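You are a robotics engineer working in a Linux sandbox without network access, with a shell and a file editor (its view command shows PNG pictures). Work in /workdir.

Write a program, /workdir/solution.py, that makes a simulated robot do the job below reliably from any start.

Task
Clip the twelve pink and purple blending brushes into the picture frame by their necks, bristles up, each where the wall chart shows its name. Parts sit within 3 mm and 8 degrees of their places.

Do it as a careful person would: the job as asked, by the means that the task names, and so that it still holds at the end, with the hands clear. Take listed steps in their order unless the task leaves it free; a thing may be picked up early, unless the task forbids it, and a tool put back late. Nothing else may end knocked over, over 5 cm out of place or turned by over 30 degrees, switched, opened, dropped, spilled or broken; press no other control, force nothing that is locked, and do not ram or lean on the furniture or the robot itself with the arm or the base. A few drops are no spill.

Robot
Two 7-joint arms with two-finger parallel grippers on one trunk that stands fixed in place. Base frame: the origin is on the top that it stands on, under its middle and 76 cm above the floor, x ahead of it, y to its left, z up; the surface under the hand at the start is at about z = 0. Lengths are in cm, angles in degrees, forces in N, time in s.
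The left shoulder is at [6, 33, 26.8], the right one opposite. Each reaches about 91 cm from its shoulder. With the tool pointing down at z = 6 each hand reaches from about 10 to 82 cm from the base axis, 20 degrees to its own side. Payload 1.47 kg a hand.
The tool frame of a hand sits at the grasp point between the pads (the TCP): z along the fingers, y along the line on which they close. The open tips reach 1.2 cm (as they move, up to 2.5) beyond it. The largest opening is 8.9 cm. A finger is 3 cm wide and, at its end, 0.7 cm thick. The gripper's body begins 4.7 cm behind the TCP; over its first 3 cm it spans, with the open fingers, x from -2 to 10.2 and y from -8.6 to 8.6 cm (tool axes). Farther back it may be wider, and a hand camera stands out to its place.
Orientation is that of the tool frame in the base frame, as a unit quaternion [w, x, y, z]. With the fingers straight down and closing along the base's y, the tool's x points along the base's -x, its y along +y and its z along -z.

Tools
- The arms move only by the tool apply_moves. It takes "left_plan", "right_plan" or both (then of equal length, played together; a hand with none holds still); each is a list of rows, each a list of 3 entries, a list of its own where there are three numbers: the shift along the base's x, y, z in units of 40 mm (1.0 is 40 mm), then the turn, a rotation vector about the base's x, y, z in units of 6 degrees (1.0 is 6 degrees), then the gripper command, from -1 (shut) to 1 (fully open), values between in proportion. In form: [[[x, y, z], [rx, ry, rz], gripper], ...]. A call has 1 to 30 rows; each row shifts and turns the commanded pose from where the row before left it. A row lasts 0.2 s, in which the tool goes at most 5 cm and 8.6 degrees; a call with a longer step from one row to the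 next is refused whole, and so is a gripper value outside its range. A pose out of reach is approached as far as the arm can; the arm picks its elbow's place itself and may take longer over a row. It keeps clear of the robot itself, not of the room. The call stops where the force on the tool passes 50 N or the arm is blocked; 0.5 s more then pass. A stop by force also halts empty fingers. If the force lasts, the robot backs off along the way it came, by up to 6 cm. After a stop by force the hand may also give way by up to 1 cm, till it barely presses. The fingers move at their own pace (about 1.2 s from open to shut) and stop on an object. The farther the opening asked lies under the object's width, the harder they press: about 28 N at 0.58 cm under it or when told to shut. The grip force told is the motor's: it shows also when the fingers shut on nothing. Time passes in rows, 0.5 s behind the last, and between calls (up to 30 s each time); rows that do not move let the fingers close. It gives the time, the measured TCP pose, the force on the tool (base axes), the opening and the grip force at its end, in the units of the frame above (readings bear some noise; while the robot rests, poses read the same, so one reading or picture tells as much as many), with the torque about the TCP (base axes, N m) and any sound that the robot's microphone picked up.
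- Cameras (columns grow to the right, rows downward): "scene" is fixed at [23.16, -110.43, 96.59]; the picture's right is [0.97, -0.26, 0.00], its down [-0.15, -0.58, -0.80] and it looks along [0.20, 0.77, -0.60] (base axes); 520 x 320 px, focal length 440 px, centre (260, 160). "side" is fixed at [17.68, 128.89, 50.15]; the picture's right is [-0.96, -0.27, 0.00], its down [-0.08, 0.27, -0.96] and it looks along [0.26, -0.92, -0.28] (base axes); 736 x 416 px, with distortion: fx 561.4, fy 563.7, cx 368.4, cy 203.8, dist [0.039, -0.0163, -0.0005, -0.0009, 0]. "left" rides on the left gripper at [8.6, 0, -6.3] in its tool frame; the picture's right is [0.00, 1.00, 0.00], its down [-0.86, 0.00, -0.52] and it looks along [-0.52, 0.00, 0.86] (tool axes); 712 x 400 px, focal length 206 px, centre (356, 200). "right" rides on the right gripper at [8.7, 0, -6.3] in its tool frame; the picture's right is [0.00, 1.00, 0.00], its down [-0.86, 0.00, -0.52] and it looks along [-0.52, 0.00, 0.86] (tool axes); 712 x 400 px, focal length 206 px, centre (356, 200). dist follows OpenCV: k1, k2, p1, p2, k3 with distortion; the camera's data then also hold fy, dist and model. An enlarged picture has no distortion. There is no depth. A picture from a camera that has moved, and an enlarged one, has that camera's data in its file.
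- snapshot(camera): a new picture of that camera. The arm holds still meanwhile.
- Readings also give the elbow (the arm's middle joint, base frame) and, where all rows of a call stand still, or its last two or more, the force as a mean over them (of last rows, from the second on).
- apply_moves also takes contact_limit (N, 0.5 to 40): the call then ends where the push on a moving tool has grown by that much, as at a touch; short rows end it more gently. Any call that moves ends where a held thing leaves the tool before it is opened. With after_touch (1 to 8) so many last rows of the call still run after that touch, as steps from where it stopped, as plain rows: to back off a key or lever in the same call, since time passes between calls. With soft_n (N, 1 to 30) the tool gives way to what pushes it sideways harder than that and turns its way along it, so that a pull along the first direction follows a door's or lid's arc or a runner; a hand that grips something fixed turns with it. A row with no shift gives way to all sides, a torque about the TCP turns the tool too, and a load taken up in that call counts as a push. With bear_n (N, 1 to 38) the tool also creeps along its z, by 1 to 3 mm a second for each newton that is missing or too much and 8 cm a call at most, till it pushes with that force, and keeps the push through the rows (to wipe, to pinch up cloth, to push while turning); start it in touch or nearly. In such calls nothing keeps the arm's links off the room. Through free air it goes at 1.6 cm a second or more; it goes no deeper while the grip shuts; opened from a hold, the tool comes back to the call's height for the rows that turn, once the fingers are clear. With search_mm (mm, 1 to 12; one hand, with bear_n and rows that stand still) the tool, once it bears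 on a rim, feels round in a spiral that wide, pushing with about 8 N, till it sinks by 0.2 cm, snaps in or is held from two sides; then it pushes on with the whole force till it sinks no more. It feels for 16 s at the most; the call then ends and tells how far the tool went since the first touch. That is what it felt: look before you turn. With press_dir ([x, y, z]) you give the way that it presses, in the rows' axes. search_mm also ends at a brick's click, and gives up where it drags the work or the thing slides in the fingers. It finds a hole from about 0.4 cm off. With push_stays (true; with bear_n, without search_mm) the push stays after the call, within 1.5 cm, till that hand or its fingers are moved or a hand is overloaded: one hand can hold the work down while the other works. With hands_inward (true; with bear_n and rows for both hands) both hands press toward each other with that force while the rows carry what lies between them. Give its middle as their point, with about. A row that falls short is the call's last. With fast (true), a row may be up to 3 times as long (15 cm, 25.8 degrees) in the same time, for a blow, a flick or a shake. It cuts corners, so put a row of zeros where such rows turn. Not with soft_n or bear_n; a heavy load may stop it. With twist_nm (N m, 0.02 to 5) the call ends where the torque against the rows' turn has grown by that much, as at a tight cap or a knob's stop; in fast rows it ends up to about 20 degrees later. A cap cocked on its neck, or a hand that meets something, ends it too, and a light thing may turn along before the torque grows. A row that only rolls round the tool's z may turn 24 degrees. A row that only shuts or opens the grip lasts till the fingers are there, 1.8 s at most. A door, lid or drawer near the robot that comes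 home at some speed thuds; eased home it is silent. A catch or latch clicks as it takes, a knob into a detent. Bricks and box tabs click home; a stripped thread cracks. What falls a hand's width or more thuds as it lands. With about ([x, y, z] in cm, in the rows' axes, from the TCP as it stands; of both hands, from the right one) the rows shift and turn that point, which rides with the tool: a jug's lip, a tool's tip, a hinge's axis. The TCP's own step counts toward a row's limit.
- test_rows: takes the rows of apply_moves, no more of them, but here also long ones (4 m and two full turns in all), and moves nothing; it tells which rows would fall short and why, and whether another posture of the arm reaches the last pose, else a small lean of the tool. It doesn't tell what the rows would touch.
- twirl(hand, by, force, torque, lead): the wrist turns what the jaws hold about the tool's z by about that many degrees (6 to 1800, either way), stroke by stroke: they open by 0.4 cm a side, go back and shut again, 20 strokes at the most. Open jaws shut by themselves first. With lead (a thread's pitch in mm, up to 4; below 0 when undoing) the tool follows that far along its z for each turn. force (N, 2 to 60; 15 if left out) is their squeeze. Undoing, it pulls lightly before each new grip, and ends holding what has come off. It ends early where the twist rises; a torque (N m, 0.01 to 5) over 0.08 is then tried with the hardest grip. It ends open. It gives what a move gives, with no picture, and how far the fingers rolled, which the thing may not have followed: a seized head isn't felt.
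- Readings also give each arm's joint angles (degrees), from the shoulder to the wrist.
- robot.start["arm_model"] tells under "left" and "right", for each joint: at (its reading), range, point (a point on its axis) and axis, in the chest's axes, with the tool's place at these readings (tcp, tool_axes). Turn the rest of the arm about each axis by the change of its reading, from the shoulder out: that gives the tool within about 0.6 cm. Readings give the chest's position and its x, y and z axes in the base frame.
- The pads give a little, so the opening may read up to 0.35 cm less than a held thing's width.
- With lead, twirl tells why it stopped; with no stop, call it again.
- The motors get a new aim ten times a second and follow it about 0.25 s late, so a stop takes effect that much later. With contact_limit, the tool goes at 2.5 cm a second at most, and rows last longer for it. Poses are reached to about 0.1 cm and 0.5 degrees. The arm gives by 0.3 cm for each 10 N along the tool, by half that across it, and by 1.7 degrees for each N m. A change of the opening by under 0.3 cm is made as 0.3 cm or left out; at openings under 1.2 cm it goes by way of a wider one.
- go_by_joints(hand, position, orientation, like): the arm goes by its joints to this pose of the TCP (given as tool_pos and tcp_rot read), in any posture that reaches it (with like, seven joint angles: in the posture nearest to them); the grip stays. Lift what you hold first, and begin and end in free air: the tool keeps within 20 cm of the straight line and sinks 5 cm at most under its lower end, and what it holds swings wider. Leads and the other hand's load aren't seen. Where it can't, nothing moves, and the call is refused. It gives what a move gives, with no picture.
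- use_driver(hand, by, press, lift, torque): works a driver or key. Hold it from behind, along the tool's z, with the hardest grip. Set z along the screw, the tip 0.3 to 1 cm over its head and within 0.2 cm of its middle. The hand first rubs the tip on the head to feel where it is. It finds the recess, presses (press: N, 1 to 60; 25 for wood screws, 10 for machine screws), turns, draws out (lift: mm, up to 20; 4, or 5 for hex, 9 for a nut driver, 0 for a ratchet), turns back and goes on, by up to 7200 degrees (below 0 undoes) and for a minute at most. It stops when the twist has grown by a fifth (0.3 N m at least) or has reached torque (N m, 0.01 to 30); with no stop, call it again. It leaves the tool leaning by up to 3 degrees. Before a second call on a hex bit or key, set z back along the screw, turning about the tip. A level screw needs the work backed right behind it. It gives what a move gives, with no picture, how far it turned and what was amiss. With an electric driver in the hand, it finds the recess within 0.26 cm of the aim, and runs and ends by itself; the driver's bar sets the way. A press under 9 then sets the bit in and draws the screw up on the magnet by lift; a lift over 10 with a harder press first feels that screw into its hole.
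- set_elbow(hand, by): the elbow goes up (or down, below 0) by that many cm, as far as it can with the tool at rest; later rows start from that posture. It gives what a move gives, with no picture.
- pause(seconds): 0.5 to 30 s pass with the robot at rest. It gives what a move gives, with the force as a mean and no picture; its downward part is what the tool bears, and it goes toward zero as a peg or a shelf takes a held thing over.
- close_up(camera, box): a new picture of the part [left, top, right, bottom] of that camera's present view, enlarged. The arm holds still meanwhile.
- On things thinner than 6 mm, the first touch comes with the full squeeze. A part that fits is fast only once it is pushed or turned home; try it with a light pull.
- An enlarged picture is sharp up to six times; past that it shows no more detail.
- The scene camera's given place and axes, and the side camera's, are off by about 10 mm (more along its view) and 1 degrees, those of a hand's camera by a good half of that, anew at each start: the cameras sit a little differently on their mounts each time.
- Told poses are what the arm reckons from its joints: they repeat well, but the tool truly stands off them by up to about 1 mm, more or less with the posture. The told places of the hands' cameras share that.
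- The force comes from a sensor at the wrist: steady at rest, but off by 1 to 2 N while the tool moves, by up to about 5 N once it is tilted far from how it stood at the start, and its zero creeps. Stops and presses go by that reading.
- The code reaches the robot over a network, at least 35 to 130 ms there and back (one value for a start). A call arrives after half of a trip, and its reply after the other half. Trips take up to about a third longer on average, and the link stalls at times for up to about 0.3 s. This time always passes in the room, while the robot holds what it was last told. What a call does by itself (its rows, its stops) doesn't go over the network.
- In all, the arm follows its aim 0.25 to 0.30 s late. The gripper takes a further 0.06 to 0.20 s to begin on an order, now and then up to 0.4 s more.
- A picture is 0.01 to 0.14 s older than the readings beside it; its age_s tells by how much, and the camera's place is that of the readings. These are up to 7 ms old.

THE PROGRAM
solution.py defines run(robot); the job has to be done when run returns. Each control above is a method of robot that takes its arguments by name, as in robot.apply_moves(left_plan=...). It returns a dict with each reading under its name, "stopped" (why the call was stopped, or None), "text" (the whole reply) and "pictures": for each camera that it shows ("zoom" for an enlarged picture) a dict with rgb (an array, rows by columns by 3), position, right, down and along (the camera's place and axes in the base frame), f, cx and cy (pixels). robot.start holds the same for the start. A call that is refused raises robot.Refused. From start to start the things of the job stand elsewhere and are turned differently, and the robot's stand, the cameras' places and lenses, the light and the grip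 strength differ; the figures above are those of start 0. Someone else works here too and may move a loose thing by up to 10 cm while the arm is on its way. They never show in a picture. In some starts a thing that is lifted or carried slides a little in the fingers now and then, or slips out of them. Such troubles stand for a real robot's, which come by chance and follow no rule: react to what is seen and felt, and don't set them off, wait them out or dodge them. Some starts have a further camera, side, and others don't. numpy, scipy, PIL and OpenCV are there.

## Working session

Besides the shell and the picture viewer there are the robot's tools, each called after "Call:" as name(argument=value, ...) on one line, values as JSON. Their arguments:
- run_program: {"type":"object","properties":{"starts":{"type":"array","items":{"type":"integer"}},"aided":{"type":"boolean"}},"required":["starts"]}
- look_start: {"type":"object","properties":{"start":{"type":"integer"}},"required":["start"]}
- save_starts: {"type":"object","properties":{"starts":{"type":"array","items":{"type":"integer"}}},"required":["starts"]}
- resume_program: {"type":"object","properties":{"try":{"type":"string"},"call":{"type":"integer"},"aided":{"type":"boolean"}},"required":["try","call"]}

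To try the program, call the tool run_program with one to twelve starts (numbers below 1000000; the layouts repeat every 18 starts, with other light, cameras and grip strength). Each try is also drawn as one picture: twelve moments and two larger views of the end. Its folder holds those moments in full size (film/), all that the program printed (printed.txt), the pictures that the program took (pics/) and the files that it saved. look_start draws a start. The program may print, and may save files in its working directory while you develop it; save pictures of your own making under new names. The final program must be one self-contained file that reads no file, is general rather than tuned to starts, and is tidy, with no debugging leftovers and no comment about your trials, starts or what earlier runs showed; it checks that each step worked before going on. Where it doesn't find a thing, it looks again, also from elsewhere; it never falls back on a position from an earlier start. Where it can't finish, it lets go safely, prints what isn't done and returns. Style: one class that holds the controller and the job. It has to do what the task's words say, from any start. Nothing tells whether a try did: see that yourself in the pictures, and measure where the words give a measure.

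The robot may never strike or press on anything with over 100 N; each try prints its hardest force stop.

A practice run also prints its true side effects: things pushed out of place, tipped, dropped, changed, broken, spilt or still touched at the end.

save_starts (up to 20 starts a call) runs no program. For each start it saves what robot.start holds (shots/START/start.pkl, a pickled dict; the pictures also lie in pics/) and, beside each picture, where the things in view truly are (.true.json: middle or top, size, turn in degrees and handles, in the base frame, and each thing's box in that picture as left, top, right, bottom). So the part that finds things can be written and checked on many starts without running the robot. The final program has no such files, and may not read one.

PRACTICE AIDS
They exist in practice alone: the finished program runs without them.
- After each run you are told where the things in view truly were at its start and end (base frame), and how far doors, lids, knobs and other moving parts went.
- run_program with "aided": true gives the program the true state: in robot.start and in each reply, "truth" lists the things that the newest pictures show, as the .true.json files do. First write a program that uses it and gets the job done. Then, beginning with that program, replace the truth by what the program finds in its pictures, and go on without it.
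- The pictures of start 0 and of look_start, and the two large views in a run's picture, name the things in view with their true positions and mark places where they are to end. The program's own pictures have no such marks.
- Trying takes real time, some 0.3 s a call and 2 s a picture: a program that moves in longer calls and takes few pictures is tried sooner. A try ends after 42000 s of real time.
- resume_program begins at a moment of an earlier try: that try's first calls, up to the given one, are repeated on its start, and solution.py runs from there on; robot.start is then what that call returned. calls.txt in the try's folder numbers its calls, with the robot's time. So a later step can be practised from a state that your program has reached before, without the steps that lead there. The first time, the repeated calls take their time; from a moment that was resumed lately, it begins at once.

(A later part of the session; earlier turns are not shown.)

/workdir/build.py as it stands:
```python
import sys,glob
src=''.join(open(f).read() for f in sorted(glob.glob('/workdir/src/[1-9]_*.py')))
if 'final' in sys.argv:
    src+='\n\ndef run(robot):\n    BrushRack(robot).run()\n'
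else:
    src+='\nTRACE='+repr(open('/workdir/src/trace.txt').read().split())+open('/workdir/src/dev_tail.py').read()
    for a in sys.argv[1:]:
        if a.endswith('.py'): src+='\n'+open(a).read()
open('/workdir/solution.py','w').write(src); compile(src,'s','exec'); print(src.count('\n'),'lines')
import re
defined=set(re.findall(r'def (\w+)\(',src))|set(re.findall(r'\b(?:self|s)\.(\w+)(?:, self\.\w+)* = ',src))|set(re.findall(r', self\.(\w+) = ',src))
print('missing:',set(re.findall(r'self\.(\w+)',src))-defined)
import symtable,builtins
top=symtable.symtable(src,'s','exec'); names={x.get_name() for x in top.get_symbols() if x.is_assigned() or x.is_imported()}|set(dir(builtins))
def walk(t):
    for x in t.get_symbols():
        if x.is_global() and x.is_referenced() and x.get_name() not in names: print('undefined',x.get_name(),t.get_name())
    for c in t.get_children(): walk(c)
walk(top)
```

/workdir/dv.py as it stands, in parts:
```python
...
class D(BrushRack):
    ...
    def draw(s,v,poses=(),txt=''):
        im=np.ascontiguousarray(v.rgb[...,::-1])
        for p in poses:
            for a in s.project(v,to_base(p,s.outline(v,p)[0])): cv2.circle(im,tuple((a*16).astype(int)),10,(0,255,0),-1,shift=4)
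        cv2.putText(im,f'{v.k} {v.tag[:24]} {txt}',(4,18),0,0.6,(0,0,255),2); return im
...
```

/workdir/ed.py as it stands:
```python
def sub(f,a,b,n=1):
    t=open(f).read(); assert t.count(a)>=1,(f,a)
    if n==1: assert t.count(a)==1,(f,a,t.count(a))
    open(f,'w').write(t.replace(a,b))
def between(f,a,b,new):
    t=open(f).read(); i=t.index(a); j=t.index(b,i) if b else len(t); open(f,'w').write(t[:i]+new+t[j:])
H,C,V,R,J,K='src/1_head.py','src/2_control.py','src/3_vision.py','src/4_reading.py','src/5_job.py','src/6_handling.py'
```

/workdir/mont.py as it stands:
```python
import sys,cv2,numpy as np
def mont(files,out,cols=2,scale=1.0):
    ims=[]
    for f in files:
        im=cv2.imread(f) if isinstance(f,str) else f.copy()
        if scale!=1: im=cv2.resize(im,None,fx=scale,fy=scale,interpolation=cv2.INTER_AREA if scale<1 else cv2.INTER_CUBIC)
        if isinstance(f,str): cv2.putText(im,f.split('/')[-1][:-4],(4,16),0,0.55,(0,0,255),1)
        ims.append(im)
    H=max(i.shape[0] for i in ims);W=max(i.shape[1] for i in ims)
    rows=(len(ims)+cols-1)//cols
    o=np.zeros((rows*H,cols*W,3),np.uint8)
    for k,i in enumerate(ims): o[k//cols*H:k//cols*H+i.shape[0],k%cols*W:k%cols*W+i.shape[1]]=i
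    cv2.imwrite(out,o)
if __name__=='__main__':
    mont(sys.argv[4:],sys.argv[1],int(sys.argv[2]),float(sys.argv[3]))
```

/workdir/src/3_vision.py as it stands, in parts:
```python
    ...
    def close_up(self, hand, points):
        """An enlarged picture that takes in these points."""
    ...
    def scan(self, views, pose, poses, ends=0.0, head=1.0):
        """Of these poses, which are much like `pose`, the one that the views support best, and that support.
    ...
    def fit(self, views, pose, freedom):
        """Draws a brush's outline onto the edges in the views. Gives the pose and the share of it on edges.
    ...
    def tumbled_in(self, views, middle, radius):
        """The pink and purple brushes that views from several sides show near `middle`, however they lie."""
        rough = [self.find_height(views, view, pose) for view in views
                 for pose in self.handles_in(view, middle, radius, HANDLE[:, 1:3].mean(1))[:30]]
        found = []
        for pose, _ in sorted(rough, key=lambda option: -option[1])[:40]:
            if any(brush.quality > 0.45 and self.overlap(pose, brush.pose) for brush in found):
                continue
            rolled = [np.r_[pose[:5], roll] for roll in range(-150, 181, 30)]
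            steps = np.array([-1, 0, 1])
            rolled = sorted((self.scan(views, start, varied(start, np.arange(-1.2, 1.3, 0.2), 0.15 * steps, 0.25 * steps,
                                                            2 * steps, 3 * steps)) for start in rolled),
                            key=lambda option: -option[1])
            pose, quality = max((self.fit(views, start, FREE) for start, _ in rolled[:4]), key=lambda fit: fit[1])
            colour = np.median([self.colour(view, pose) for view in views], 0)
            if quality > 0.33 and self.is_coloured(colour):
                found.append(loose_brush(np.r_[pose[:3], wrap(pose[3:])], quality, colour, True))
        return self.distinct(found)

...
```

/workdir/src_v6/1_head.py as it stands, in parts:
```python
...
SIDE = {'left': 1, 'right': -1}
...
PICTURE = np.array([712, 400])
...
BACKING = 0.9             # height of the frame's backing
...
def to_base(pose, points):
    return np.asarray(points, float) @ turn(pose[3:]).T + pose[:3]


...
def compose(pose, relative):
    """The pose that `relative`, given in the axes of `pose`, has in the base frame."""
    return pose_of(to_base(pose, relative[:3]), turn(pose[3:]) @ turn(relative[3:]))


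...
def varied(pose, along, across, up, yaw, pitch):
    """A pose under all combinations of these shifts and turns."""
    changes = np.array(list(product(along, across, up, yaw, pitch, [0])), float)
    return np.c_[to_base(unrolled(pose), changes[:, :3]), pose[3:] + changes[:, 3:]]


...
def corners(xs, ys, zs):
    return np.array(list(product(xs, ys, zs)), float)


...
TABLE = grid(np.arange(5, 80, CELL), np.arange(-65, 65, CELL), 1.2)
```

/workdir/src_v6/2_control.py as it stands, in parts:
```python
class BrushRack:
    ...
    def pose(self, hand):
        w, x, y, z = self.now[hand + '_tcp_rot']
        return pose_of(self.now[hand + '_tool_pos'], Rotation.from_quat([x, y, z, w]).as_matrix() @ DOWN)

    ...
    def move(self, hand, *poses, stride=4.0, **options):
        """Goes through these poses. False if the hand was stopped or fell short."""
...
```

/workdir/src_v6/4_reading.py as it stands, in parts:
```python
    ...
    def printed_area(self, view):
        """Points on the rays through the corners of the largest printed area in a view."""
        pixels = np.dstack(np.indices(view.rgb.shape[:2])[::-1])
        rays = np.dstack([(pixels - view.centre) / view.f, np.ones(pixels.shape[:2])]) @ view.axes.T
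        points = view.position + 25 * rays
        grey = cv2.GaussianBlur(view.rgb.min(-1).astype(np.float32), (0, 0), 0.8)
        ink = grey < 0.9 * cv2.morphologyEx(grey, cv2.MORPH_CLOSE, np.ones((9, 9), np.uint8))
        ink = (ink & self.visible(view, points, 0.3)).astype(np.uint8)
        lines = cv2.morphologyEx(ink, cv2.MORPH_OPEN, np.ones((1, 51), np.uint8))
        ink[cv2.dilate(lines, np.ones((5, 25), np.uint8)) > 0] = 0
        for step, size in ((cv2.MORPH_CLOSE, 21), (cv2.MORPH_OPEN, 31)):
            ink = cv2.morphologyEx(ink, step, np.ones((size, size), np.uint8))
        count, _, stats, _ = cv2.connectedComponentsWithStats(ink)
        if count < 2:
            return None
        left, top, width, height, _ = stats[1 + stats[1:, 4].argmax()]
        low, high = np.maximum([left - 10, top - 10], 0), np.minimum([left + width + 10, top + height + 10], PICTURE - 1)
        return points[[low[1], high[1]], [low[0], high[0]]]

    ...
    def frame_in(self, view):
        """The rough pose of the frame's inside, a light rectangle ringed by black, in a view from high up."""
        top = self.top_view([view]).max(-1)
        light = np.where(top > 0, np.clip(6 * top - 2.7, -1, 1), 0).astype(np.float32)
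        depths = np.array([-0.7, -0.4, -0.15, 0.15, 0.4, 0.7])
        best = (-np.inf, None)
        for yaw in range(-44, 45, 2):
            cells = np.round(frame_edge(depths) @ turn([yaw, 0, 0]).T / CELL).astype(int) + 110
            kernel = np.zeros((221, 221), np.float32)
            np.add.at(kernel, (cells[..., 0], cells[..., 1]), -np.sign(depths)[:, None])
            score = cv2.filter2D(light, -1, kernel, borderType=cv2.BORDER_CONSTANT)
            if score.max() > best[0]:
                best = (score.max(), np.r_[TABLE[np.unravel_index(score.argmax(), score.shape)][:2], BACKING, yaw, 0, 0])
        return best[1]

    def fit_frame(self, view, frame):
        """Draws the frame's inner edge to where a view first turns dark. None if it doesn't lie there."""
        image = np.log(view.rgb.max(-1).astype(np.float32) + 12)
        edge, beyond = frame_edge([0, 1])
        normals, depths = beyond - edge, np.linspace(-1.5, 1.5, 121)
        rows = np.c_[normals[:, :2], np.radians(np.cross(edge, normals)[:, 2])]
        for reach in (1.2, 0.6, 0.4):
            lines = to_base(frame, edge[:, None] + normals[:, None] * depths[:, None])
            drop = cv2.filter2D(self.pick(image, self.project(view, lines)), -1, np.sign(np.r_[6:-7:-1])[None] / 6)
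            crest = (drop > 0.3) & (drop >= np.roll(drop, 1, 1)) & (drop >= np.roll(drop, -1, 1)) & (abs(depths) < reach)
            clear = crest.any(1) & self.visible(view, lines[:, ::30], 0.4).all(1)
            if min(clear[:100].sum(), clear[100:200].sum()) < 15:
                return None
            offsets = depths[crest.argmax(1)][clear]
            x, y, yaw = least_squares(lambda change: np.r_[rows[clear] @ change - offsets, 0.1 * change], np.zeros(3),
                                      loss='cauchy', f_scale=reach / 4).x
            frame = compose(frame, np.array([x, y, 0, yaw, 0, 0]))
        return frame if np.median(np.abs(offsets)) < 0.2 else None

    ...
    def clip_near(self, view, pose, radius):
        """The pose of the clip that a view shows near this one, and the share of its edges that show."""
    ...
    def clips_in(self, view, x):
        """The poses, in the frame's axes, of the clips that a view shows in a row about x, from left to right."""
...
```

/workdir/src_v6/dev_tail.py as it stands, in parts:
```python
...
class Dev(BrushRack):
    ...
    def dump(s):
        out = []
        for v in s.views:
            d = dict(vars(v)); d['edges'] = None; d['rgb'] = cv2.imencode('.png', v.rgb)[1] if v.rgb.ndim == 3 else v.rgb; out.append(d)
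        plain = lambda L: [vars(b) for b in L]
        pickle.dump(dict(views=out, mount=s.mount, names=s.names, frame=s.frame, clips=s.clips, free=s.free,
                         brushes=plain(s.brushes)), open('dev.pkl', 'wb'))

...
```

```bash
cd /workdir; cat > tmp/e43.py <<'E'
import sys; sys.path.insert(0,'/workdir')
from ed import *
between(V,"            rolled = [np.r_[pose[:5], roll] for roll","            pose, quality = max((self.fit(views",'''            steps = np.array([-1, 0, 1])
            changes = np.arange(-1.2, 1.3, 0.2), 0.15 * steps, 0.25 * steps, 2 * steps, 3 * steps
            rolled = [np.r_[pose[:5], roll] for roll in range(-150, 181, 30)]
            rolled = sorted((self.scan(views, start, varied(start, *changes)) for start in rolled),
                            key=lambda option: -option[1])
''')
sub(R,"        low, high = np.maximum([left - 10, top - 10], 0), np.minimum([left + width + 10, top + height + 10], PICTURE - 1)\n",
"        low, high = np.clip([[left - 10, top - 10], [left + width + 10, top + height + 10]], 0, PICTURE - 1)\n")
sub(R,"                best = (score.max(), np.r_[TABLE[np.unravel_index(score.argmax(), score.shape)][:2], BACKING, yaw, 0, 0])\n",
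"                x, y, _ = TABLE[np.unravel_index(score.argmax(), score.shape)]\n                best = (score.max(), np.array([x, y, BACKING, yaw, 0, 0]))\n")
sub(R,"            crest = (drop > 0.3) & (drop >= np.roll(drop, 1, 1)) & (drop >= np.roll(drop, -1, 1)) & (abs(depths) < reach)\n",
"            crest = (drop >= np.roll(drop, 1, 1)) & (drop >= np.roll(drop, -1, 1))\n            crest &= (drop > 0.3) & (np.abs(depths) < reach)\n")
E
python tmp/e43.py; awk 'length>120' src/[1-9]*.py; python build.py
```

```text
1751 lines
missing: set()
undefined __class__ g
```

Call:
run_program(starts=[158,159,160,161,162,163], aided=true)

```text
start 158: the program ran to its end; ended at 647 s after 565 calls; force stops 0; side effects: none; picture: runs/036_start158/film.png
truly, at the start (base frame, cm): blending brush middle [37.4, 40.5, 1.2], turned -1.0 degrees; blending brush middle [37.7, 36.9, 1.2], turned 8.0 degrees; blending brush middle [36.6, 32.6, 1.2], turned -11.0 degrees; blending brush middle [32.5, -12.9, 1.2], turned 9.0 degrees; blending brush middle [33.7, -16.0, 1.2], turned -5.0 degrees; blending brush middle [32.8, -19.4, 1.2], turned -1.0 degrees; blending brush middle [19.5, 42.6, 1.2], turned -85.0 degrees; blending brush middle [19.8, -19.9, 1.2], turned -75.0 degrees; blending brush middle [32.6, -22.3, 1.2], turned 1.0 degrees; blending brush middle [32.9, -25.3, 1.2], turned 5.0 degrees; blending brush middle [41.0, -34.5, 1.2], turned 18.0 degrees; blending brush middle [32.2, -27.9, 1.2], turned 4.0 degrees; first lower clip tongue middle [40.4, 18.4, 1.6], turned to -0.0 degrees (shut 0.0, open 28.0); second lower clip tongue middle [40.5, 14.5, 1.6], turned to -0.0 degrees (shut 0.0, open 28.0); third lower clip tongue middle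 [40.5, 10.5, 1.6], turned to -0.0 degrees (shut 0.0, open 28.0); sixth lower clip tongue middle [40.4, -0.7, 1.6], turned to -0.0 degrees (shut 0.0, open 28.0)
truly, at the end (base frame, cm): blending brush middle [52.7, 19.4, 2.1], turned 2.0 degrees; blending brush middle [52.7, 15.0, 2.1], turned 1.0 degrees; blending brush middle [52.8, 10.7, 2.1], turned 0.0 degrees; blending brush middle [52.8, 6.0, 2.1], turned -1.0 degrees; blending brush middle [52.8, 2.6, 2.1], turned -1.0 degrees; blending brush middle [52.6, -1.1, 2.1], turned 0.0 degrees; blending brush middle [37.4, 18.5, 2.1], turned 0.0 degrees; blending brush middle [37.5, 14.6, 2.1], turned -1.0 degrees; blending brush middle [37.4, 10.7, 2.1], turned 0.0 degrees; blending brush middle [37.5, 6.6, 2.1], turned 1.0 degrees; blending brush middle [37.7, 3.0, 2.1], turned 1.0 degrees; blending brush middle [37.3, -0.5, 2.1], turned -1.0 degrees; next key middle [38.3, -57.8, 4.2], slid to -0.0 (shut 0.0, open 0.3); blending brush middle [37.1, 44.3, 1.2], turned -1.0 degrees; label strip middle [35.8, -43.6, 0.1], its own corners [[36.3, -40.3, 0.3], [34.5, -46.6, 0.3], [35.3, -46.9, 0.3], [37.1, -40.6, 0.3]], 100% lying open; loose clip tongue middle [25.7, -51.7, 1.1], turned to -0.0 degrees (shut 0.0, open 28.0)
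truly, parts that move: first lower clip tongue turns from 0 (shut) to 28 (open) degrees: -0 at the start, -0 to -0 on the way, -0 at the end; second lower clip tongue turns from 0 (shut) to 28 (open) degrees: -0 at the start, -0 to -0 on the way, -0 at the end; third lower clip tongue turns from 0 (shut) to 28 (open) degrees: -0 at the start, -0 to -0 on the way, -0 at the end; sixth lower clip tongue turns from 0 (shut) to 28 (open) degrees: -0 at the start, -0 to -0 on the way, -0 at the end; loose clip tongue turns from 0 (shut) to 28 (open) degrees: -0 at the start, -0 to -0 on the way, -0 at the end; loose clip tongue turns from 0 (shut) to 28 (open) degrees: -0 at the start, -0 to -0 on the way, -0 at the end; loose clip tongue turns from 0 (shut) to 28 (open) degrees: -0 at the start, -0 to -0 on the way, -0 at the end; loose clip tongue turns from 0 (shut) to 28 (open) degrees: -0 at the start, -0 to -0 on the way, -0 at the end
All twelve brushes are clipped in.
real 1710 clock 646.6 views 159 calls 441

start 159: the program ran to its end; ended at 769 s after 681 calls; force stops 0; side effects: none; picture: runs/036_start159/film.png
truly, at the start (base frame, cm): blending brush middle [37.4, 40.5, 1.2], turned -1.0 degrees; blending brush middle [37.8, 36.9, 1.2], turned 8.0 degrees; blending brush middle [38.2, 32.4, 1.2], turned -8.0 degrees; blending brush middle [32.5, -12.9, 1.2], turned 9.0 degrees; blending brush middle [33.7, -16.0, 1.2], turned -5.0 degrees; blending brush middle [32.8, -19.4, 1.2], turned -1.0 degrees; blending brush middle [17.9, 38.6, 1.2], turned -69.0 degrees; blending brush middle [20.0, -24.0, 1.2], turned 100.0 degrees; blending brush middle [32.6, -22.3, 1.2], turned 1.0 degrees; blending brush middle [32.9,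 -25.3, 1.2], turned 5.0 degrees; blending brush middle [38.0, -33.2, 1.2], turned 17.0 degrees; blending brush middle [32.2, -27.9, 1.2], turned 4.0 degrees; blending brush middle [37.1, 44.2, 1.2], turned -1.0 degrees; backing paper middle [50.7, 38.4, 0.1], its own corners [[49.6, 39.3, 0.3], [49.5, 37.7, 0.3], [51.9, 37.5, 0.1], [52.0, 39.0, 0.1]], 100% lying open; backing paper middle [50.9, 40.9, 0.1], its own corners [[50.2, 42.1, 0.2], [49.4, 40.8, 0.2], [51.5, 39.6, 0.2], [52.3, 40.9, 0.2]], 100% lying open; first lower clip tongue middle [40.4, 18.4, 1.6], turned to -0.0 degrees (shut 0.0, open 28.0)
truly, at the end (base frame, cm): blending brush middle [52.6, 19.4, 2.1], turned 2.0 degrees; blending brush middle [52.7, 15.0, 2.1], turned 0.0 degrees; blending brush middle [52.7, 10.6, 2.1], turned 0.0 degrees; blending brush middle [52.7, 5.9, 2.1], turned -1.0 degrees; blending brush middle [52.8, 2.5, 2.1], turned 0.0 degrees; blending brush middle [52.7, -1.2, 2.1], turned -1.0 degrees; blending brush middle [37.4, 18.3, 2.1], turned 0.0 degrees; blending brush middle [37.4, 14.6, 2.1], turned -2.0 degrees; blending brush middle [37.4, 10.5, 2.1], turned 0.0 degrees; blending brush middle [37.5, 6.7, 2.1], turned 0.0 degrees; blending brush middle [37.7, 2.9, 2.1], turned 1.0 degrees; blending brush middle [37.4, -0.7, 2.1], turned -1.0 degrees; next key middle [38.3, -57.8, 4.2], slid to -0.0 (shut 0.0, open 0.3); blending brush middle [37.1, 44.2, 1.2], turned -1.0 degrees; label strip middle [35.8, -43.6, 0.1], its own corners [[36.3, -40.3, 0.3], [34.5, -46.6, 0.3], [35.3, -46.9, 0.3], [37.1, -40.6, 0.3]], 100% lying open; loose clip tongue middle [25.7, -51.7, 1.1], turned to -0.0 degrees (shut 0.0, open 28.0)
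truly, parts that move: first lower clip tongue turns from 0 (shut) to 28 (open) degrees: -0 at the start, -0 to 0.1 on the way, 0 at the end; loose clip tongue turns from 0 (shut) to 28 (open) degrees: -0 at the start, -0 to -0 on the way, -0 at the end; loose clip tongue turns from 0 (shut) to 28 (open) degrees: -0 at the start, -0 to -0 on the way, -0 at the end; loose clip tongue turns from 0 (shut) to 28 (open) degrees: -0 at the start, -0 to -0 on the way, -0 at the end; second lower clip tongue turns from 0 (shut) to 28 (open) degrees: -0 at the start, -0 to -0 on the way, -0 at the end; third lower clip tongue turns from 0 (shut) to 28 (open) degrees: -0 at the start, -0 to -0 on the way, -0 at the end; sixth lower clip tongue turns from 0 (shut) to 28 (open) degrees: -0 at the start, -0 to -0 on the way, -0 at the end; third upper clip tongue turns from 0 (shut) to 28 (open) degrees: -0 at the start, -0 to -0 on the way, -0 at the end
Clip 7: the fingers did not get the brush.
All twelve brushes are clipped in.
real 2093 clock 768.8 views 179 calls 500

start 160: the program ran to its end; ended at 702 s after 667 calls; force stops 0; side effects: none; picture: runs/036_start160/film.png
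truly, at the start (base frame, cm): blending brush middle [37.4, 35.5, 1.2], turned -1.0 degrees; blending brush middle [37.8, 31.9, 1.2], turned 8.0 degrees; blending brush middle [36.6, 27.6, 1.2], turned -11.0 degrees; blending brush middle [32.5, -17.9, 1.2], turned 9.0 degrees; blending brush middle [33.7, -21.0, 1.2], turned -5.0 degrees; blending brush middle [32.8, -24.4, 1.2], turned -1.0 degrees; blending brush middle [18.8, 35.5, 1.2], turned -81.0 degrees; blending brush middle [18.8, -29.7, 1.2], turned -90.0 degrees; blending brush middle [32.6, -27.3, 1.2], turned 1.0 degrees; blending brush middle [32.9, -30.3, 1.2], turned 5.0 degrees; blending brush middle [36.0, -37.9, 1.2], turned 21.0 degrees; blending brush middle [31.7, -32.8, 1.2], turned 3.0 degrees; sixth lower clip tongue middle [40.4, -5.7, 1.6], turned to -0.0 degrees (shut 0.0, open 28.0); first lower clip tongue middle [40.4, 13.4, 1.6], turned to -0.0 degrees (shut 0.0, open 28.0); fifth lower clip tongue middle [40.7, -2.1, 1.6], turned to -0.0 degrees (shut 0.0, open 28.0); second lower clip tongue middle [40.5, 9.5, 1.6], turned to -0.0 degrees (shut 0.0, open 28.0)
truly, at the end (base frame, cm): blending brush middle [52.6, 14.6, 2.1], turned 2.0 degrees; blending brush middle [52.8, 10.2, 2.1], turned 1.0 degrees; blending brush middle [52.7, 5.8, 2.1], turned 1.0 degrees; blending brush middle [52.7, 1.1, 2.1], turned 0.0 degrees; blending brush middle [52.7, -2.2, 2.1], turned -1.0 degrees; blending brush middle [52.7, -5.9, 2.1], turned -1.0 degrees; blending brush middle [37.2, 13.7, 2.1], turned 0.0 degrees; blending brush middle [37.4, 9.7, 2.1], turned -1.0 degrees; blending brush middle [37.5, 5.7, 2.1], turned 1.0 degrees; blending brush middle [37.5, 1.8, 2.1], turned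 0.0 degrees; blending brush middle [37.7, -2.0, 2.1], turned 1.0 degrees; blending brush middle [37.4, -5.5, 2.1], turned -1.0 degrees; label strip middle [31.2, -45.6, 0.1], its own corners [[29.1, -42.5, 0.1], [32.5, -49.1, 0.1], [33.3, -48.7, 0.1], [29.9, -42.1, 0.1]], 100% lying open; label strip middle [35.8, -48.6, 0.1], its own corners [[36.3, -45.3, 0.3], [34.5, -51.6, 0.3], [35.3, -51.9, 0.3], [37.1, -45.6, 0.3]], 100% lying open; label strip middle [28.0, -46.3, 0.0], its own corners [[26.6, -42.8, 0.1], [28.5, -50.1, 0.1], [29.3, -49.8, 0.1], [27.5, -42.6, 0.1]], 100% lying open; blank card middle [30.0, 51.5, 0.0], turned -86.0 degrees
truly, parts that move: sixth lower clip tongue turns from 0 (shut) to 28 (open) degrees: -0 at the start, -0 to -0 on the way, -0 at the end; first lower clip tongue turns from 0 (shut) to 28 (open) degrees: -0 at the start, -0 to 9.7 on the way, -0 at the end; fifth lower clip tongue turns from 0 (shut) to 28 (open) degrees: -0 at the start, -0 to -0 on the way, -0 at the end; second lower clip tongue turns from 0 (shut) to 28 (open) degrees: -0 at the start, -0 to -0 on the way, -0 at the end; fourth lower clip tongue turns from 0 (shut) to 28 (open) degrees: -0 at the start, -0 to -0 on the way, -0 at the end; loose clip tongue turns from 0 (shut) to 28 (open) degrees: -0 at the start, -0 to -0 on the way, -0 at the end; loose clip tongue turns from 0 (shut) to 28 (open) degrees: -0 at the start, -0 to -0 on the way, -0 at the end; loose clip tongue turns from 0 (shut) to 28 (open) degrees: -0 at the start, -0 to -0 on the way, -0 at the end
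All twelve brushes are clipped in.
real 2069 clock 702.3 views 165 calls 461

start 161: the program ran to its end; ended at 735 s after 613 calls; force stops 0; side effects: none; picture: runs/036_start161/film.png
truly, at the start (base frame, cm): blending brush middle [37.4, 35.5, 1.2], turned -1.0 degrees; blending brush middle [37.8, 31.9, 1.2], turned 8.0 degrees; blending brush middle [38.2, 27.5, 1.2], turned -7.0 degrees; blending brush middle [32.5, -17.9, 1.2], turned 9.0 degrees; blending brush middle [33.1, -20.6, 1.2], turned 2.0 degrees; blending brush middle [32.8, -24.4, 1.2], turned -1.0 degrees; blending brush middle [22.4, 37.8, 1.2], turned -87.0 degrees; blending brush middle [19.9, -24.0, 1.2], turned -90.0 degrees; blending brush middle [32.6, -27.3, 1.2], turned 1.0 degrees; blending brush middle [32.9, -30.3, 1.2], turned 5.0 degrees; blending brush middle [39.7, -38.2, 1.2], turned 9.0 degrees; blending brush middle [31.2, -33.0, 1.2], turned 2.0 degrees; sixth upper clip tongue middle [55.7, -6.3, 1.6], turned to -0.0 degrees (shut 0.0, open 28.0); fifth upper clip tongue middle [55.9, -2.6, 1.6], turned to -0.0 degrees (shut 0.0, open 28.0); fourth upper clip tongue middle [55.8, 0.8, 1.6], turned to -0.0 degrees (shut 0.0, open 28.0); sixth lower clip tongue middle [40.4, -5.7, 1.6], turned to -0.0 degrees (shut 0.0, open 28.0)
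truly, at the end (base frame, cm): blending brush middle [52.8, 14.6, 2.1], turned 2.0 degrees; blending brush middle [52.7, 10.1, 2.1], turned 0.0 degrees; blending brush middle [52.8, 5.7, 2.1], turned 0.0 degrees; blending brush middle [52.9, 1.1, 2.1], turned 0.0 degrees; blending brush middle [52.9, -2.4, 2.1], turned -1.0 degrees; blending brush middle [52.9, -6.1, 2.1], turned 0.0 degrees; blending brush middle [37.5, 13.6, 2.1], turned -1.0 degrees; blending brush middle [37.5, 9.8, 2.1], turned 0.0 degrees; blending brush middle [37.6, 5.7, 2.1], turned 1.0 degrees; blending brush middle [37.6, 1.8, 2.1], turned 0.0 degrees; blending brush middle [37.7, -2.0, 2.1], turned 2.0 degrees; blending brush middle [37.5, -5.6, 2.1], turned 0.0 degrees; label strip middle [31.2, -45.6, 0.1], its own corners [[29.1, -42.5, 0.1], [32.5, -49.1, 0.1], [33.3, -48.7, 0.1], [29.9, -42.1, 0.1]], 100% lying open; label strip middle [35.8, -48.6, 0.1], its own corners [[36.3, -45.3, 0.3], [34.5, -51.6, 0.3], [35.3, -51.9, 0.3], [37.1, -45.6, 0.3]], 100% lying open; label strip middle [28.0, -46.3, 0.0], its own corners [[26.6, -42.8, 0.1], [28.5, -50.1, 0.1], [29.3, -49.8, 0.1], [27.5, -42.6, 0.1]], 100% lying open; blank card middle [30.0, 51.5, 0.0], turned -86.0 degrees
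truly, parts that move: sixth upper clip tongue turns from 0 (shut) to 28 (open) degrees: -0 at the start, -0 to -0 on the way, -0 at the end; fifth upper clip tongue turns from 0 (shut) to 28 (open) degrees: -0 at the start, -0 to -0 on the way, -0 at the end; fourth upper clip tongue turns from 0 (shut) to 28 (open) degrees: -0 at the start, -0 to -0 on the way, -0 at the end; sixth lower clip tongue turns from 0 (shut) to 28 (open) degrees: -0 at the start, -0 to -0 on the way, -0 at the end; loose clip tongue turns from 0 (shut) to 28 (open) degrees: -0 at the start, -0 to -0 on the way, -0 at the end; loose clip tongue turns from 0 (shut) to 28 (open) degrees: -0 at the start, -0 to -0 on the way, -0 at the end; loose clip tongue turns from 0 (shut) to 28 (open) degrees: -0 at the start, -0 to -0 on the way, -0 at the end; first lower clip tongue turns from 0 (shut) to 28 (open) degrees: -0 at the start, -0 to 0.8 on the way, -0 at the end
All twelve brushes are clipped in.
real 2004 clock 734.5 views 168 calls 470

start 162: the program ran to its end; ended at 94 s after 88 calls; force stops 0; side effects: none; picture: runs/036_start162/film.png
truly, at the start (base frame, cm): blending brush middle [37.4, 35.5, 1.2], turned -1.0 degrees; blending brush middle [37.8, 31.9, 1.2], turned 8.0 degrees; blending brush middle [36.6, 27.6, 1.2], turned -11.0 degrees; blending brush middle [32.5, -17.9, 1.2], turned 9.0 degrees; blending brush middle [33.7, -21.0, 1.2], turned -5.0 degrees; blending brush middle [32.8, -24.4, 1.2], turned -1.0 degrees; blending brush middle [20.8, 33.1, 1.2], turned -66.0 degrees; blending brush middle [19.6, -24.1, 1.2], turned -77.0 degrees; blending brush middle [32.6, -27.3, 1.2], turned 1.0 degrees; blending brush middle [32.9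, -30.3, 1.2], turned 5.0 degrees; blending brush middle [37.8, -38.5, 1.2], turned 14.0 degrees; blending brush middle [32.2, -32.9, 1.2], turned 4.0 degrees; sixth lower clip tongue middle [40.4, -5.7, 1.6], turned to -0.0 degrees (shut 0.0, open 28.0); fifth lower clip tongue middle [40.7, -2.1, 1.6], turned to -0.0 degrees (shut 0.0, open 28.0); fourth lower clip tongue middle [40.6, 1.6, 1.6], turned to -0.0 degrees (shut 0.0, open 28.0); third lower clip tongue middle [40.5, 5.5, 1.6], turned to -0.0 degrees (shut 0.0, open 28.0)
truly, at the end (base frame, cm): blending brush middle [37.4, 35.5, 1.2], turned -1.0 degrees; blending brush middle [37.8, 31.9, 1.2], turned 8.0 degrees; blending brush middle [36.6, 27.6, 1.2], turned -11.0 degrees; blending brush middle [32.5, -17.9, 1.2], turned 9.0 degrees; blending brush middle [33.7, -21.0, 1.2], turned -5.0 degrees; blending brush middle [32.8, -24.4, 1.2], turned -1.0 degrees; blending brush middle [20.8, 33.1, 1.2], turned -66.0 degrees; blending brush middle [19.6, -24.1, 1.2], turned -77.0 degrees; blending brush middle [32.6, -27.3, 1.2], turned 1.0 degrees; blending brush middle [32.9, -30.3, 1.2], turned 5.0 degrees; blending brush middle [37.8, -38.5, 1.2], turned 14.0 degrees; blending brush middle [32.2, -32.9, 1.2], turned 4.0 degrees; label strip middle [31.2, -45.6, 0.1], its own corners [[29.1, -42.5, 0.1], [32.5, -49.1, 0.1], [33.3, -48.7, 0.1], [29.9, -42.1, 0.1]], 100% lying open; label strip middle [35.8, -48.6, 0.1], its own corners [[36.3, -45.3, 0.3], [34.5, -51.6, 0.3], [35.3, -51.9, 0.3], [37.1, -45.6, 0.3]], 100% lying open; label strip middle [28.0, -46.3, 0.0], its own corners [[26.6, -42.8, 0.1], [28.5, -50.1, 0.1], [29.3, -49.8, 0.1], [27.5, -42.6, 0.1]], 100% lying open; blank card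 middle [30.0, 51.5, 0.0], turned -86.0 degrees
truly, parts that move: sixth lower clip tongue turns from 0 (shut) to 28 (open) degrees: -0 at the start, -0 to -0 on the way, -0 at the end; fifth lower clip tongue turns from 0 (shut) to 28 (open) degrees: -0 at the start, -0 to -0 on the way, -0 at the end; fourth lower clip tongue turns from 0 (shut) to 28 (open) degrees: -0 at the start, -0 to -0 on the way, -0 at the end; third lower clip tongue turns from 0 (shut) to 28 (open) degrees: -0 at the start, -0 to -0 on the way, -0 at the end; loose clip tongue turns from 0 (shut) to 28 (open) degrees: -0 at the start, -0 to -0 on the way, -0 at the end; loose clip tongue turns from 0 (shut) to 28 (open) degrees: -0 at the start, -0 to -0 on the way, -0 at the end; loose clip tongue turns from 0 (shut) to 28 (open) degrees: -0 at the start, -0 to -0 on the way, -0 at the end; first lower clip tongue turns from 0 (shut) to 28 (open) degrees: -0 at the start, -0 to -0 on the way, -0 at the end
Stopped early: the clips were not found.
Not done: clips [1, 2, 3, 4, 5, 6, 7, 8, 9, 10, 11, 12].
real 108 clock 93.7 views 29 calls 62

start 163: the program ran to its end; ended at 1254 s after 961 calls; force stops 0; side effects: none; picture: runs/036_start163/film.png
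truly, at the start (base frame, cm): blending brush middle [37.4, 45.5, 1.2], turned -1.0 degrees; blending brush middle [37.7, 41.9, 1.2], turned 8.0 degrees; blending brush middle [37.5, 37.7, 1.2], turned -10.0 degrees; blending brush middle [32.5, -7.9, 1.2], turned 9.0 degrees; blending brush middle [33.7, -11.0, 1.2], turned -5.0 degrees; blending brush middle [32.8, -14.4, 1.2], turned -1.0 degrees; blending brush middle [21.8, 43.6, 1.2], turned -107.0 degrees; blending brush middle [20.3, -15.3, 1.2], turned -86.0 degrees; blending brush middle [32.6, -17.3, 1.2], turned 1.0 degrees; blending brush middle [32.9, -20.3, 1.2], turned 5.0 degrees; blending brush middle [31.5, -28.0, 1.2], turned 8.0 degrees; blending brush middle [32.2, -22.9, 1.2], turned 4.0 degrees; sixth upper clip tongue middle [55.7, 3.7, 1.6], turned to -0.0 degrees (shut 0.0, open 28.0); fifth upper clip tongue middle [55.9, 7.4, 1.6], turned to -0.0 degrees (shut 0.0, open 28.0); fourth upper clip tongue middle [55.8, 10.9, 1.6], turned to -0.0 degrees (shut 0.0, open 28.0); sixth lower clip tongue middle [40.4, 4.3, 1.6], turned to -0.0 degrees (shut 0.0, open 28.0)
truly, at the end (base frame, cm): blending brush middle [53.1, 24.3, 2.1], turned 1.0 degrees; blending brush middle [53.1, 20.0, 2.1], turned 1.0 degrees; blending brush middle [53.2, 15.7, 2.1], turned -1.0 degrees; blending brush middle [53.1, 11.0, 2.1], turned -1.0 degrees; blending brush middle [53.2, 7.4, 2.1], turned 0.0 degrees; blending brush middle [53.0, 3.8, 2.1], turned -1.0 degrees; blending brush middle [37.8, 23.4, 2.1], turned 0.0 degrees; blending brush middle [37.8, 19.5, 2.1], turned -1.0 degrees; blending brush middle [37.9, 15.6, 2.1], turned -1.0 degrees; blending brush middle [38.0, 11.6, 2.1], turned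 0.0 degrees; blending brush middle [38.0, 7.9, 2.1], turned 1.0 degrees; blending brush middle [37.7, 4.3, 2.1], turned -1.0 degrees; next key middle [38.3, -52.8, 4.2], slid to -0.0 (shut 0.0, open 0.3); print key middle [38.3, -56.5, 4.2], slid to -0.0 (shut 0.0, open 0.3); blending brush middle [37.1, 49.3, 1.2], turned -1.0 degrees; loose clip tongue middle [25.7, -46.7, 1.1], turned to -0.0 degrees (shut 0.0, open 28.0)
truly, parts that move: sixth upper clip tongue turns from 0 (shut) to 28 (open) degrees: -0 at the start, -0 to -0 on the way, -0 at the end; fifth upper clip tongue turns from 0 (shut) to 28 (open) degrees: -0 at the start, -0 to -0 on the way, -0 at the end; fourth upper clip tongue turns from 0 (shut) to 28 (open) degrees: -0 at the start, -0 to 2.9 on the way, -0 at the end; sixth lower clip tongue turns from 0 (shut) to 28 (open) degrees: -0 at the start, -0 to -0 on the way, -0 at the end; fifth lower clip tongue turns from 0 (shut) to 28 (open) degrees: -0 at the start, -0 to -0 on the way, -0 at the end; fourth lower clip tongue turns from 0 (shut) to 28 (open) degrees: -0 at the start, -0 to -0 on the way, -0 at the end; loose clip tongue turns from 0 (shut) to 28 (open) degrees: -0 at the start, -0 to -0 on the way, -0 at the end; first lower clip tongue turns from 0 (shut) to 28 (open) degrees: -0 at the start, -0 to -0 on the way, -0 at the end
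Clip 3: the brush does not sit in its place.
Clip 4: the brush has shifted along its length.
Clip 9: the brush does not sit in its place.
Clip 10: the brush does not sit in its place.
Clip 4: the brush does not sit in its place.
Clip 4: the brush does not sit in its place.
Clip 4: the brush does not sit in its place.
Clip 4: the brush does not sit in its place.
Clip 5: the brush has shifted along its length.
All twelve brushes are clipped in.
real 3230 clock 1254.4 views 280 calls 749
```

```bash
cd /workdir; rm -rf src_v7; cp -r src src_v7; cat runs/036_start162/log.txt | cut -c1-250; python - <<'E'
import sys; sys.path.insert(0,'/workdir')
from dv import *
s=D('036_start162'); ims=[]
for k,V in enumerate(s.V):
    if 'find_row' in V['tag']:
        v=s.v(k)
        if V['tag'].startswith('look_at'):
            print(k,V['hand'],v.position,'frame',s.fit_frame(v,v.frame))
        else:
            s.frame=v.frame; x=10.8 if v.position[0]>52 else -4.5
            row=s.clips_in(v,x); print(k,len(row),[ (r[:2].round(2).tolist(),round(float(s.clip_near(v,compose(s.frame,r),0.1)[1]),2)) for r in row])
        ims.append(s.draw(v))
mont(ims[:12],'tmp/m.png',4,0.55)
E
```

```text
   ELBOW 26.0 right [ 42. -67. -31. 181. -43.  55.  49.] [ 42. -67. -31. 181. -43.  55.  49.]
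   ELBOW 28.6 right [ 53. -34. -39. 165. -46.  36.  53.] [ 32. -29. -16. 167. -26.  29.  38.]
   ELBOW 47.9 left [ 45. -69. -34. 181. -47.  58.  51.] [ 45. -68. -34. 181. -47.  58.  51.]
   ELBOW 50.4 left [ 57. -36. -43. 165. -50.  39.  55.] [ 44. -32. -30. 166. -38.  32.  47.]
mount {'left': array([-0.09,  0.56, -0.74, -0.57,  0.49, -0.07]), 'right': array([ 0.2 , -0.27,  0.09, -0.17,  0.06,  0.27])} frame [44.92  4.01  0.9   0.14  0.    0.  ]
15 left [59.36  4.25 18.9 ] frame [44.89  3.92  0.9   0.16  0.    0.  ]
16 3 [([10.8, -3.18], 0.4), ([10.84, -6.62], 0.48), ([10.66, -10.34], 0.53)]
17 left [59.29  4.32 18.91] frame [44.89  3.94  0.9   0.17  0.    0.  ]
18 2 [([10.82, -6.66], 0.47), ([10.64, -10.38], 0.52)]
19 left [60.97  5.51 20.86] frame None
20 left [60.81  5.43 20.82] frame None
21 left [52.26  4.3  17.93] frame [44.91  4.01  0.9   0.27  0.    0.  ]
22 0 []
23 left [52.38  4.35 17.91] frame [44.94  4.    0.9   0.32  0.    0.  ]
24 0 []
25 left [57.26  4.46 23.81] frame [44.91  4.02  0.9   0.13  0.    0.  ]
26 0 []
27 left [57.39  4.3  23.92] frame [44.92  4.01  0.9   0.14  0.    0.  ]
28 2 [([10.8, -6.7], 0.41), ([10.64, -10.42], 0.45)]
```

View /workdir/tmp/m.png

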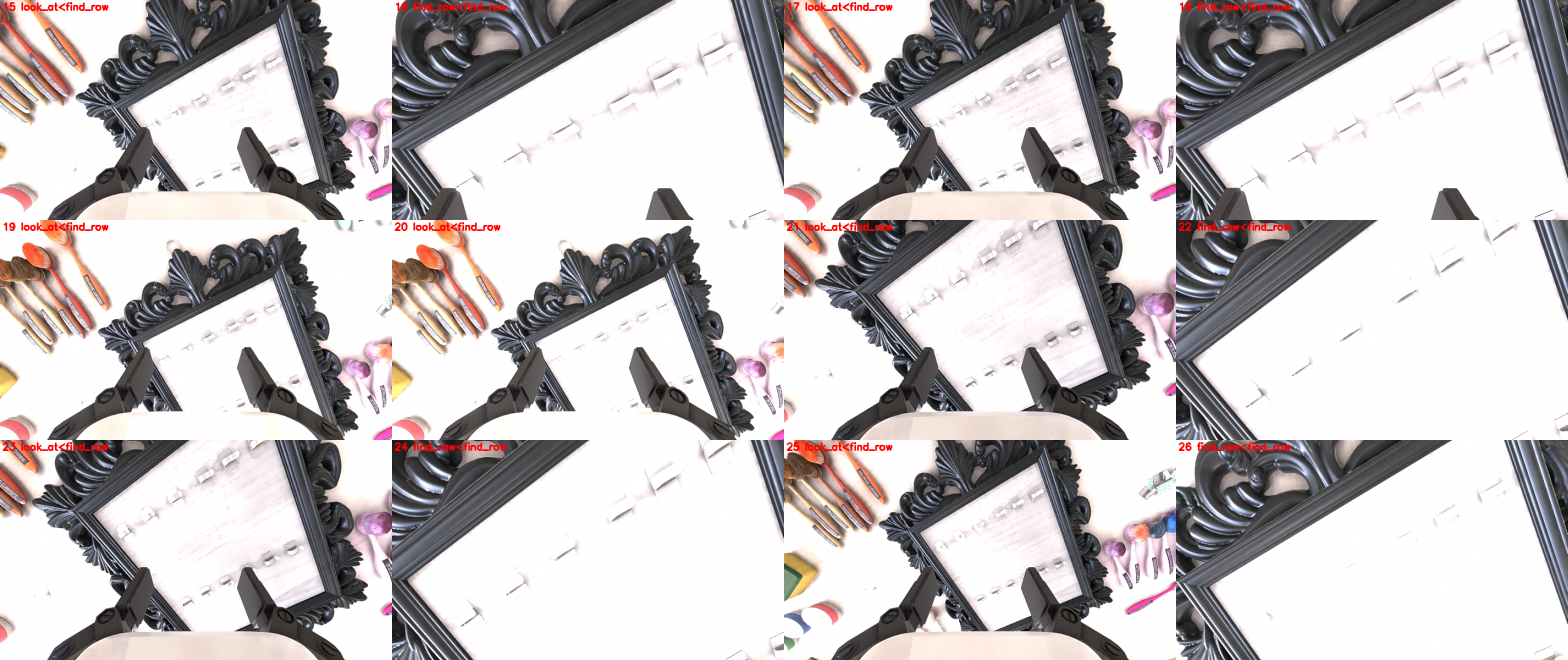

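```bash
cd /workdir; python - <<'E'
import sys; sys.path.insert(0,'/workdir')
from dv import *
s=D('036_start162')
for k,V in enumerate(s.V):
    v=s.v(k); g=v.rgb.mean(-1)/255
    print(k,V['hand'][0],V['tag'][:20],v.rgb.shape[:2],round(v.f),'mean %.2f lin %.2f med %.2f log %.2f sat %.2f'%(g.mean(),(g**2.2).mean(),np.median(g),np.exp(np.log(g+.01).mean()),(v.rgb.min(-1)>250).mean()))
for run in sorted(glob.glob('runs/03[356]*/dev.pkl')):
    s=D(run.split('/')[1]); o=[]
    for h in SIDE:
        S=[((s.v(k).rgb.min(-1)>250).mean(),s.v(k).rgb.mean()) for k,V in enumerate(s.V) if V['hand']==h and V['tag']=='sight<sight'][::3]
        R=[((s.v(k).rgb.min(-1)>250).mean(),s.v(k).rgb.mean()) for k,V in enumerate(s.V) if V['hand']==h and V['tag'][:8] in('find_row','find_cli')]
        o.append(f"{h[0]} sight {np.round(np.mean(S,0),2) if S else ''} sd {np.std(S,0).round(2) if S else ''} row {np.round(np.mean(R,0),2) if R else ''}")
    print(s.run_name,*o)
E
```

```text
0 r read_chart<prepare (400, 712) 206 mean 0.74 lin 0.55 med 0.78 log 0.70 sat 0.00
1 r read_chart<prepare (400, 712) 430 mean 0.72 lin 0.50 med 0.75 log 0.71 sat 0.00
2 r calibrate<prepare (400, 712) 206 mean 0.67 lin 0.51 med 0.79 log 0.59 sat 0.06
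3 r calibrate<prepare (400, 712) 206 mean 0.72 lin 0.57 med 0.83 log 0.64 sat 0.12
4 r calibrate<prepare (400, 712) 206 mean 0.65 lin 0.48 med 0.75 log 0.57 sat 0.06
5 r calibrate<prepare (400, 712) 206 mean 0.67 lin 0.50 med 0.77 log 0.58 sat 0.03
6 r calibrate<prepare (400, 712) 206 mean 0.76 lin 0.62 med 0.84 log 0.71 sat 0.16
7 r calibrate<prepare (400, 712) 206 mean 0.65 lin 0.47 med 0.74 log 0.57 sat 0.02
8 l calibrate<prepare (400, 712) 206 mean 0.79 lin 0.71 med 0.98 log 0.71 sat 0.47
9 l calibrate<prepare (400, 712) 206 mean 0.79 lin 0.70 med 0.94 log 0.71 sat 0.40
10 l calibrate<prepare (400, 712) 206 mean 0.75 lin 0.64 med 0.90 log 0.66 sat 0.37
11 l calibrate<prepare (400, 712) 206 mean 0.77 lin 0.68 med 0.92 log 0.68 sat 0.36
12 l calibrate<prepare (400, 712) 206 mean 0.81 lin 0.73 med 0.99 log 0.73 sat 0.51
13 l calibrate<prepare (400, 712) 206 mean 0.77 lin 0.67 med 0.92 log 0.70 sat 0.37
14 r look_at<find_frame (400, 712) 206 mean 0.56 lin 0.35 med 0.63 log 0.49 sat 0.02
15 l look_at<find_row (400, 712) 206 mean 0.73 lin 0.63 med 0.96 log 0.62 sat 0.43
16 l find_row<find_row (400, 712) 430 mean 0.74 lin 0.66 med 0.99 log 0.64 sat 0.57
17 l look_at<find_row (400, 712) 206 mean 0.71 lin 0.61 med 0.93 log 0.60 sat 0.37
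18 l find_row<find_row (400, 712) 432 mean 0.75 lin 0.66 med 0.99 log 0.65 sat 0.57
19 l look_at<find_row (400, 712) 206 mean 0.76 lin 0.67 med 0.99 log 0.67 sat 0.53
20 l look_at<find_row (400, 712) 206 mean 0.77 lin 0.69 med 0.99 log 0.69 sat 0.57
21 l look_at<find_row (400, 712) 206 mean 0.74 lin 0.64 med 0.94 log 0.63 sat 0.39
22 l find_row<find_row (400, 712) 392 mean 0.84 lin 0.79 med 1.00 log 0.78 sat 0.74
23 l look_at<find_row (400, 712) 206 mean 0.74 lin 0.65 med 0.94 log 0.63 sat 0.39
24 l find_row<find_row (400, 712) 392 mean 0.84 lin 0.78 med 1.00 log 0.77 sat 0.72
25 l look_at<find_row (400, 712) 206 mean 0.73 lin 0.63 med 0.94 log 0.63 sat 0.38
26 l find_row<find_row (400, 712) 504 mean 0.77 lin 0.68 med 1.00 log 0.68 sat 0.62
27 l look_at<find_row (400, 712) 206 mean 0.75 lin 0.66 med 0.98 log 0.66 sat 0.46
28 l find_row<find_row (400, 712) 510 mean 0.75 lin 0.66 med 0.99 log 0.64 sat 0.58
033_start148 l sight [  0.   125.43] sd [0.   6.32] row [  0. 152.] r sight [  0.01 134.84] sd [0.01 9.63] row 
033_start149 l sight [  0.  123.9] sd [ 0.01 14.07] row  r sight [  0.01 125.33] sd [ 0.02 11.19] row [  0.01 153.16]
033_start150 l sight [  0.01 128.98] sd [ 0.01 11.66] row  r sight [  0.   111.07] sd [0.   9.61] row [  0.   152.42]
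033_start151 l sight [  0.   116.83] sd [ 0.  10.3] row  r sight [  0.02 130.92] sd [ 0.02 12.2 ] row [  0.02 154.8 ]
033_start152 l sight [  0.  124.8] sd [ 0.01 11.69] row [  0.   158.93] r sight [  0.02 136.01] sd [0.02 7.92] row 
033_start153 l sight [  0.04 141.93] sd [ 0.03 11.94] row  r sight [  0.02 129.28] sd [ 0.03 11.83] row [  0.02 161.31]
035_start149 l sight [  0.   128.32] sd [ 0.01 10.72] row [  0.   163.82] r sight [  0.01 122.89] sd [ 0.01 10.37] row [  0.01 141.72]
035_start152 l sight [  0.01 127.09] sd [ 0.01 11.58] row [  0.   143.05] r sight [  0.02 141.52] sd [ 0.02 11.99] row [  0.03 182.07]
035_start154 l sight [  0.01 139.57] sd [0.01 7.66] row [  0.01 147.01] r sight [  0.08 152.97] sd [ 0.05 11.4 ] row [  0.07 190.89]
035_start155 l sight [  0.  128.1] sd [ 0.   11.26] row [  0.   142.44] r sight [  0.01 131.1 ] sd [ 0.01 11.4 ] row [  0.   138.05]
035_start156 l sight [  0.   126.54] sd [ 0.   10.25] row [  0.  154.1] r sight [  0.01 133.73] sd [ 0.01 14.11] row [  0.01 140.54]
035_start157 l sight [  0.07 149.88] sd [ 0.04 13.4 ] row [  0.04 171.29] r sight [  0.   124.11] sd [ 0.01 11.19] row [  0.   155.29]
036_start158 l sight [  0.01 132.54] sd [0.01 7.73] row [  0.01 137.17] r sight [  0.01 130.99] sd [ 0.01 10.66] row [  0.   155.37]
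036_start159 l sight [  0.04 144.35] sd [ 0.03 13.37] row [  0.02 156.77] r sight [  0.01 129.5 ] sd [ 0.02 14.32] row [  0.   140.03]
036_start160 l sight [  0.01 135.78] sd [ 0.01 11.27] row [  0.01 147.62] r sight [  0.01 133.55] sd [ 0.03 11.59] row [  0.   157.61]
036_start161 l sight [  0.03 136.06] sd [0.02 9.31] row [  0.02 161.48] r sight [  0.01 125.63] sd [0.01 8.98] row [  0.02 173.55]
036_start162 l sight  sd  row [  0.63 199.49] r sight  sd  row 
036_start163 l sight [  0.   125.06] sd [ 0.   13.74] row [  0.   150.98] r sight [  0.02 128.61] sd [0.01 9.68] row [  0.05 180.14]
```

```bash
cd /workdir; grep -n "close_up" runs/036_start162/calls.txt | head -3; cat > tmp/probe.py <<'E'

def run(robot):
    s = Dev(robot)
    s.mount['left'] = np.array([-0.09,  0.56, -0.74, -0.57,  0.49, -0.07]); s.frame = np.array([44.9, 3.95, 0.9, 0.15, 0, 0])
    def shot(xs, ys, x=10.8):
        v = s.close_up('left', to_base(s.frame, corners(xs, ys, [0])))
        sc = [s.clip_near(v, compose(s.frame, np.array([x, y, 0, 0, 0, 0])), 0.5)[1] for y in (10.25, 5.8, 1.4, -3.2, -6.7, -10.35) if ys[0] < y < ys[1]]
        print(len(s.views) - 1, xs, ys, round(v.f), v.rgb.mean().round(), (v.rgb.min(-1) > 250).mean().round(2), np.round(sc, 2))
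    shot([7.8, 13.8], [-11.5, 11.5]); shot([7.8, 13.8], [-11.5, 11.5]); shot([9, 12.6], [-11.5, 0]); shot([9, 12.6], [0, 11.5])
    shot([9, 12.6], [8.5, 12]); shot([9, 12.6], [4, 7.5]); shot([9, 12.6], [-12, -8.5]); shot([0, 12.6], [0, 11.5])
    s.move('left', np.array([49, 4, 9, 180, 0, 0.]))
    shot([7.8, 13.8], [-11.5, 11.5]); shot([7.8, 13.8], [-5, 5])
    s.dump()
    raise SystemExit('probe only')
E
python build.py tmp/probe.py
```

```text
6:6 9.3 s close_up
60:60 74.2 s close_up
64:64 76.7 s close_up
1766 lines
missing: set()
undefined __class__ g
```

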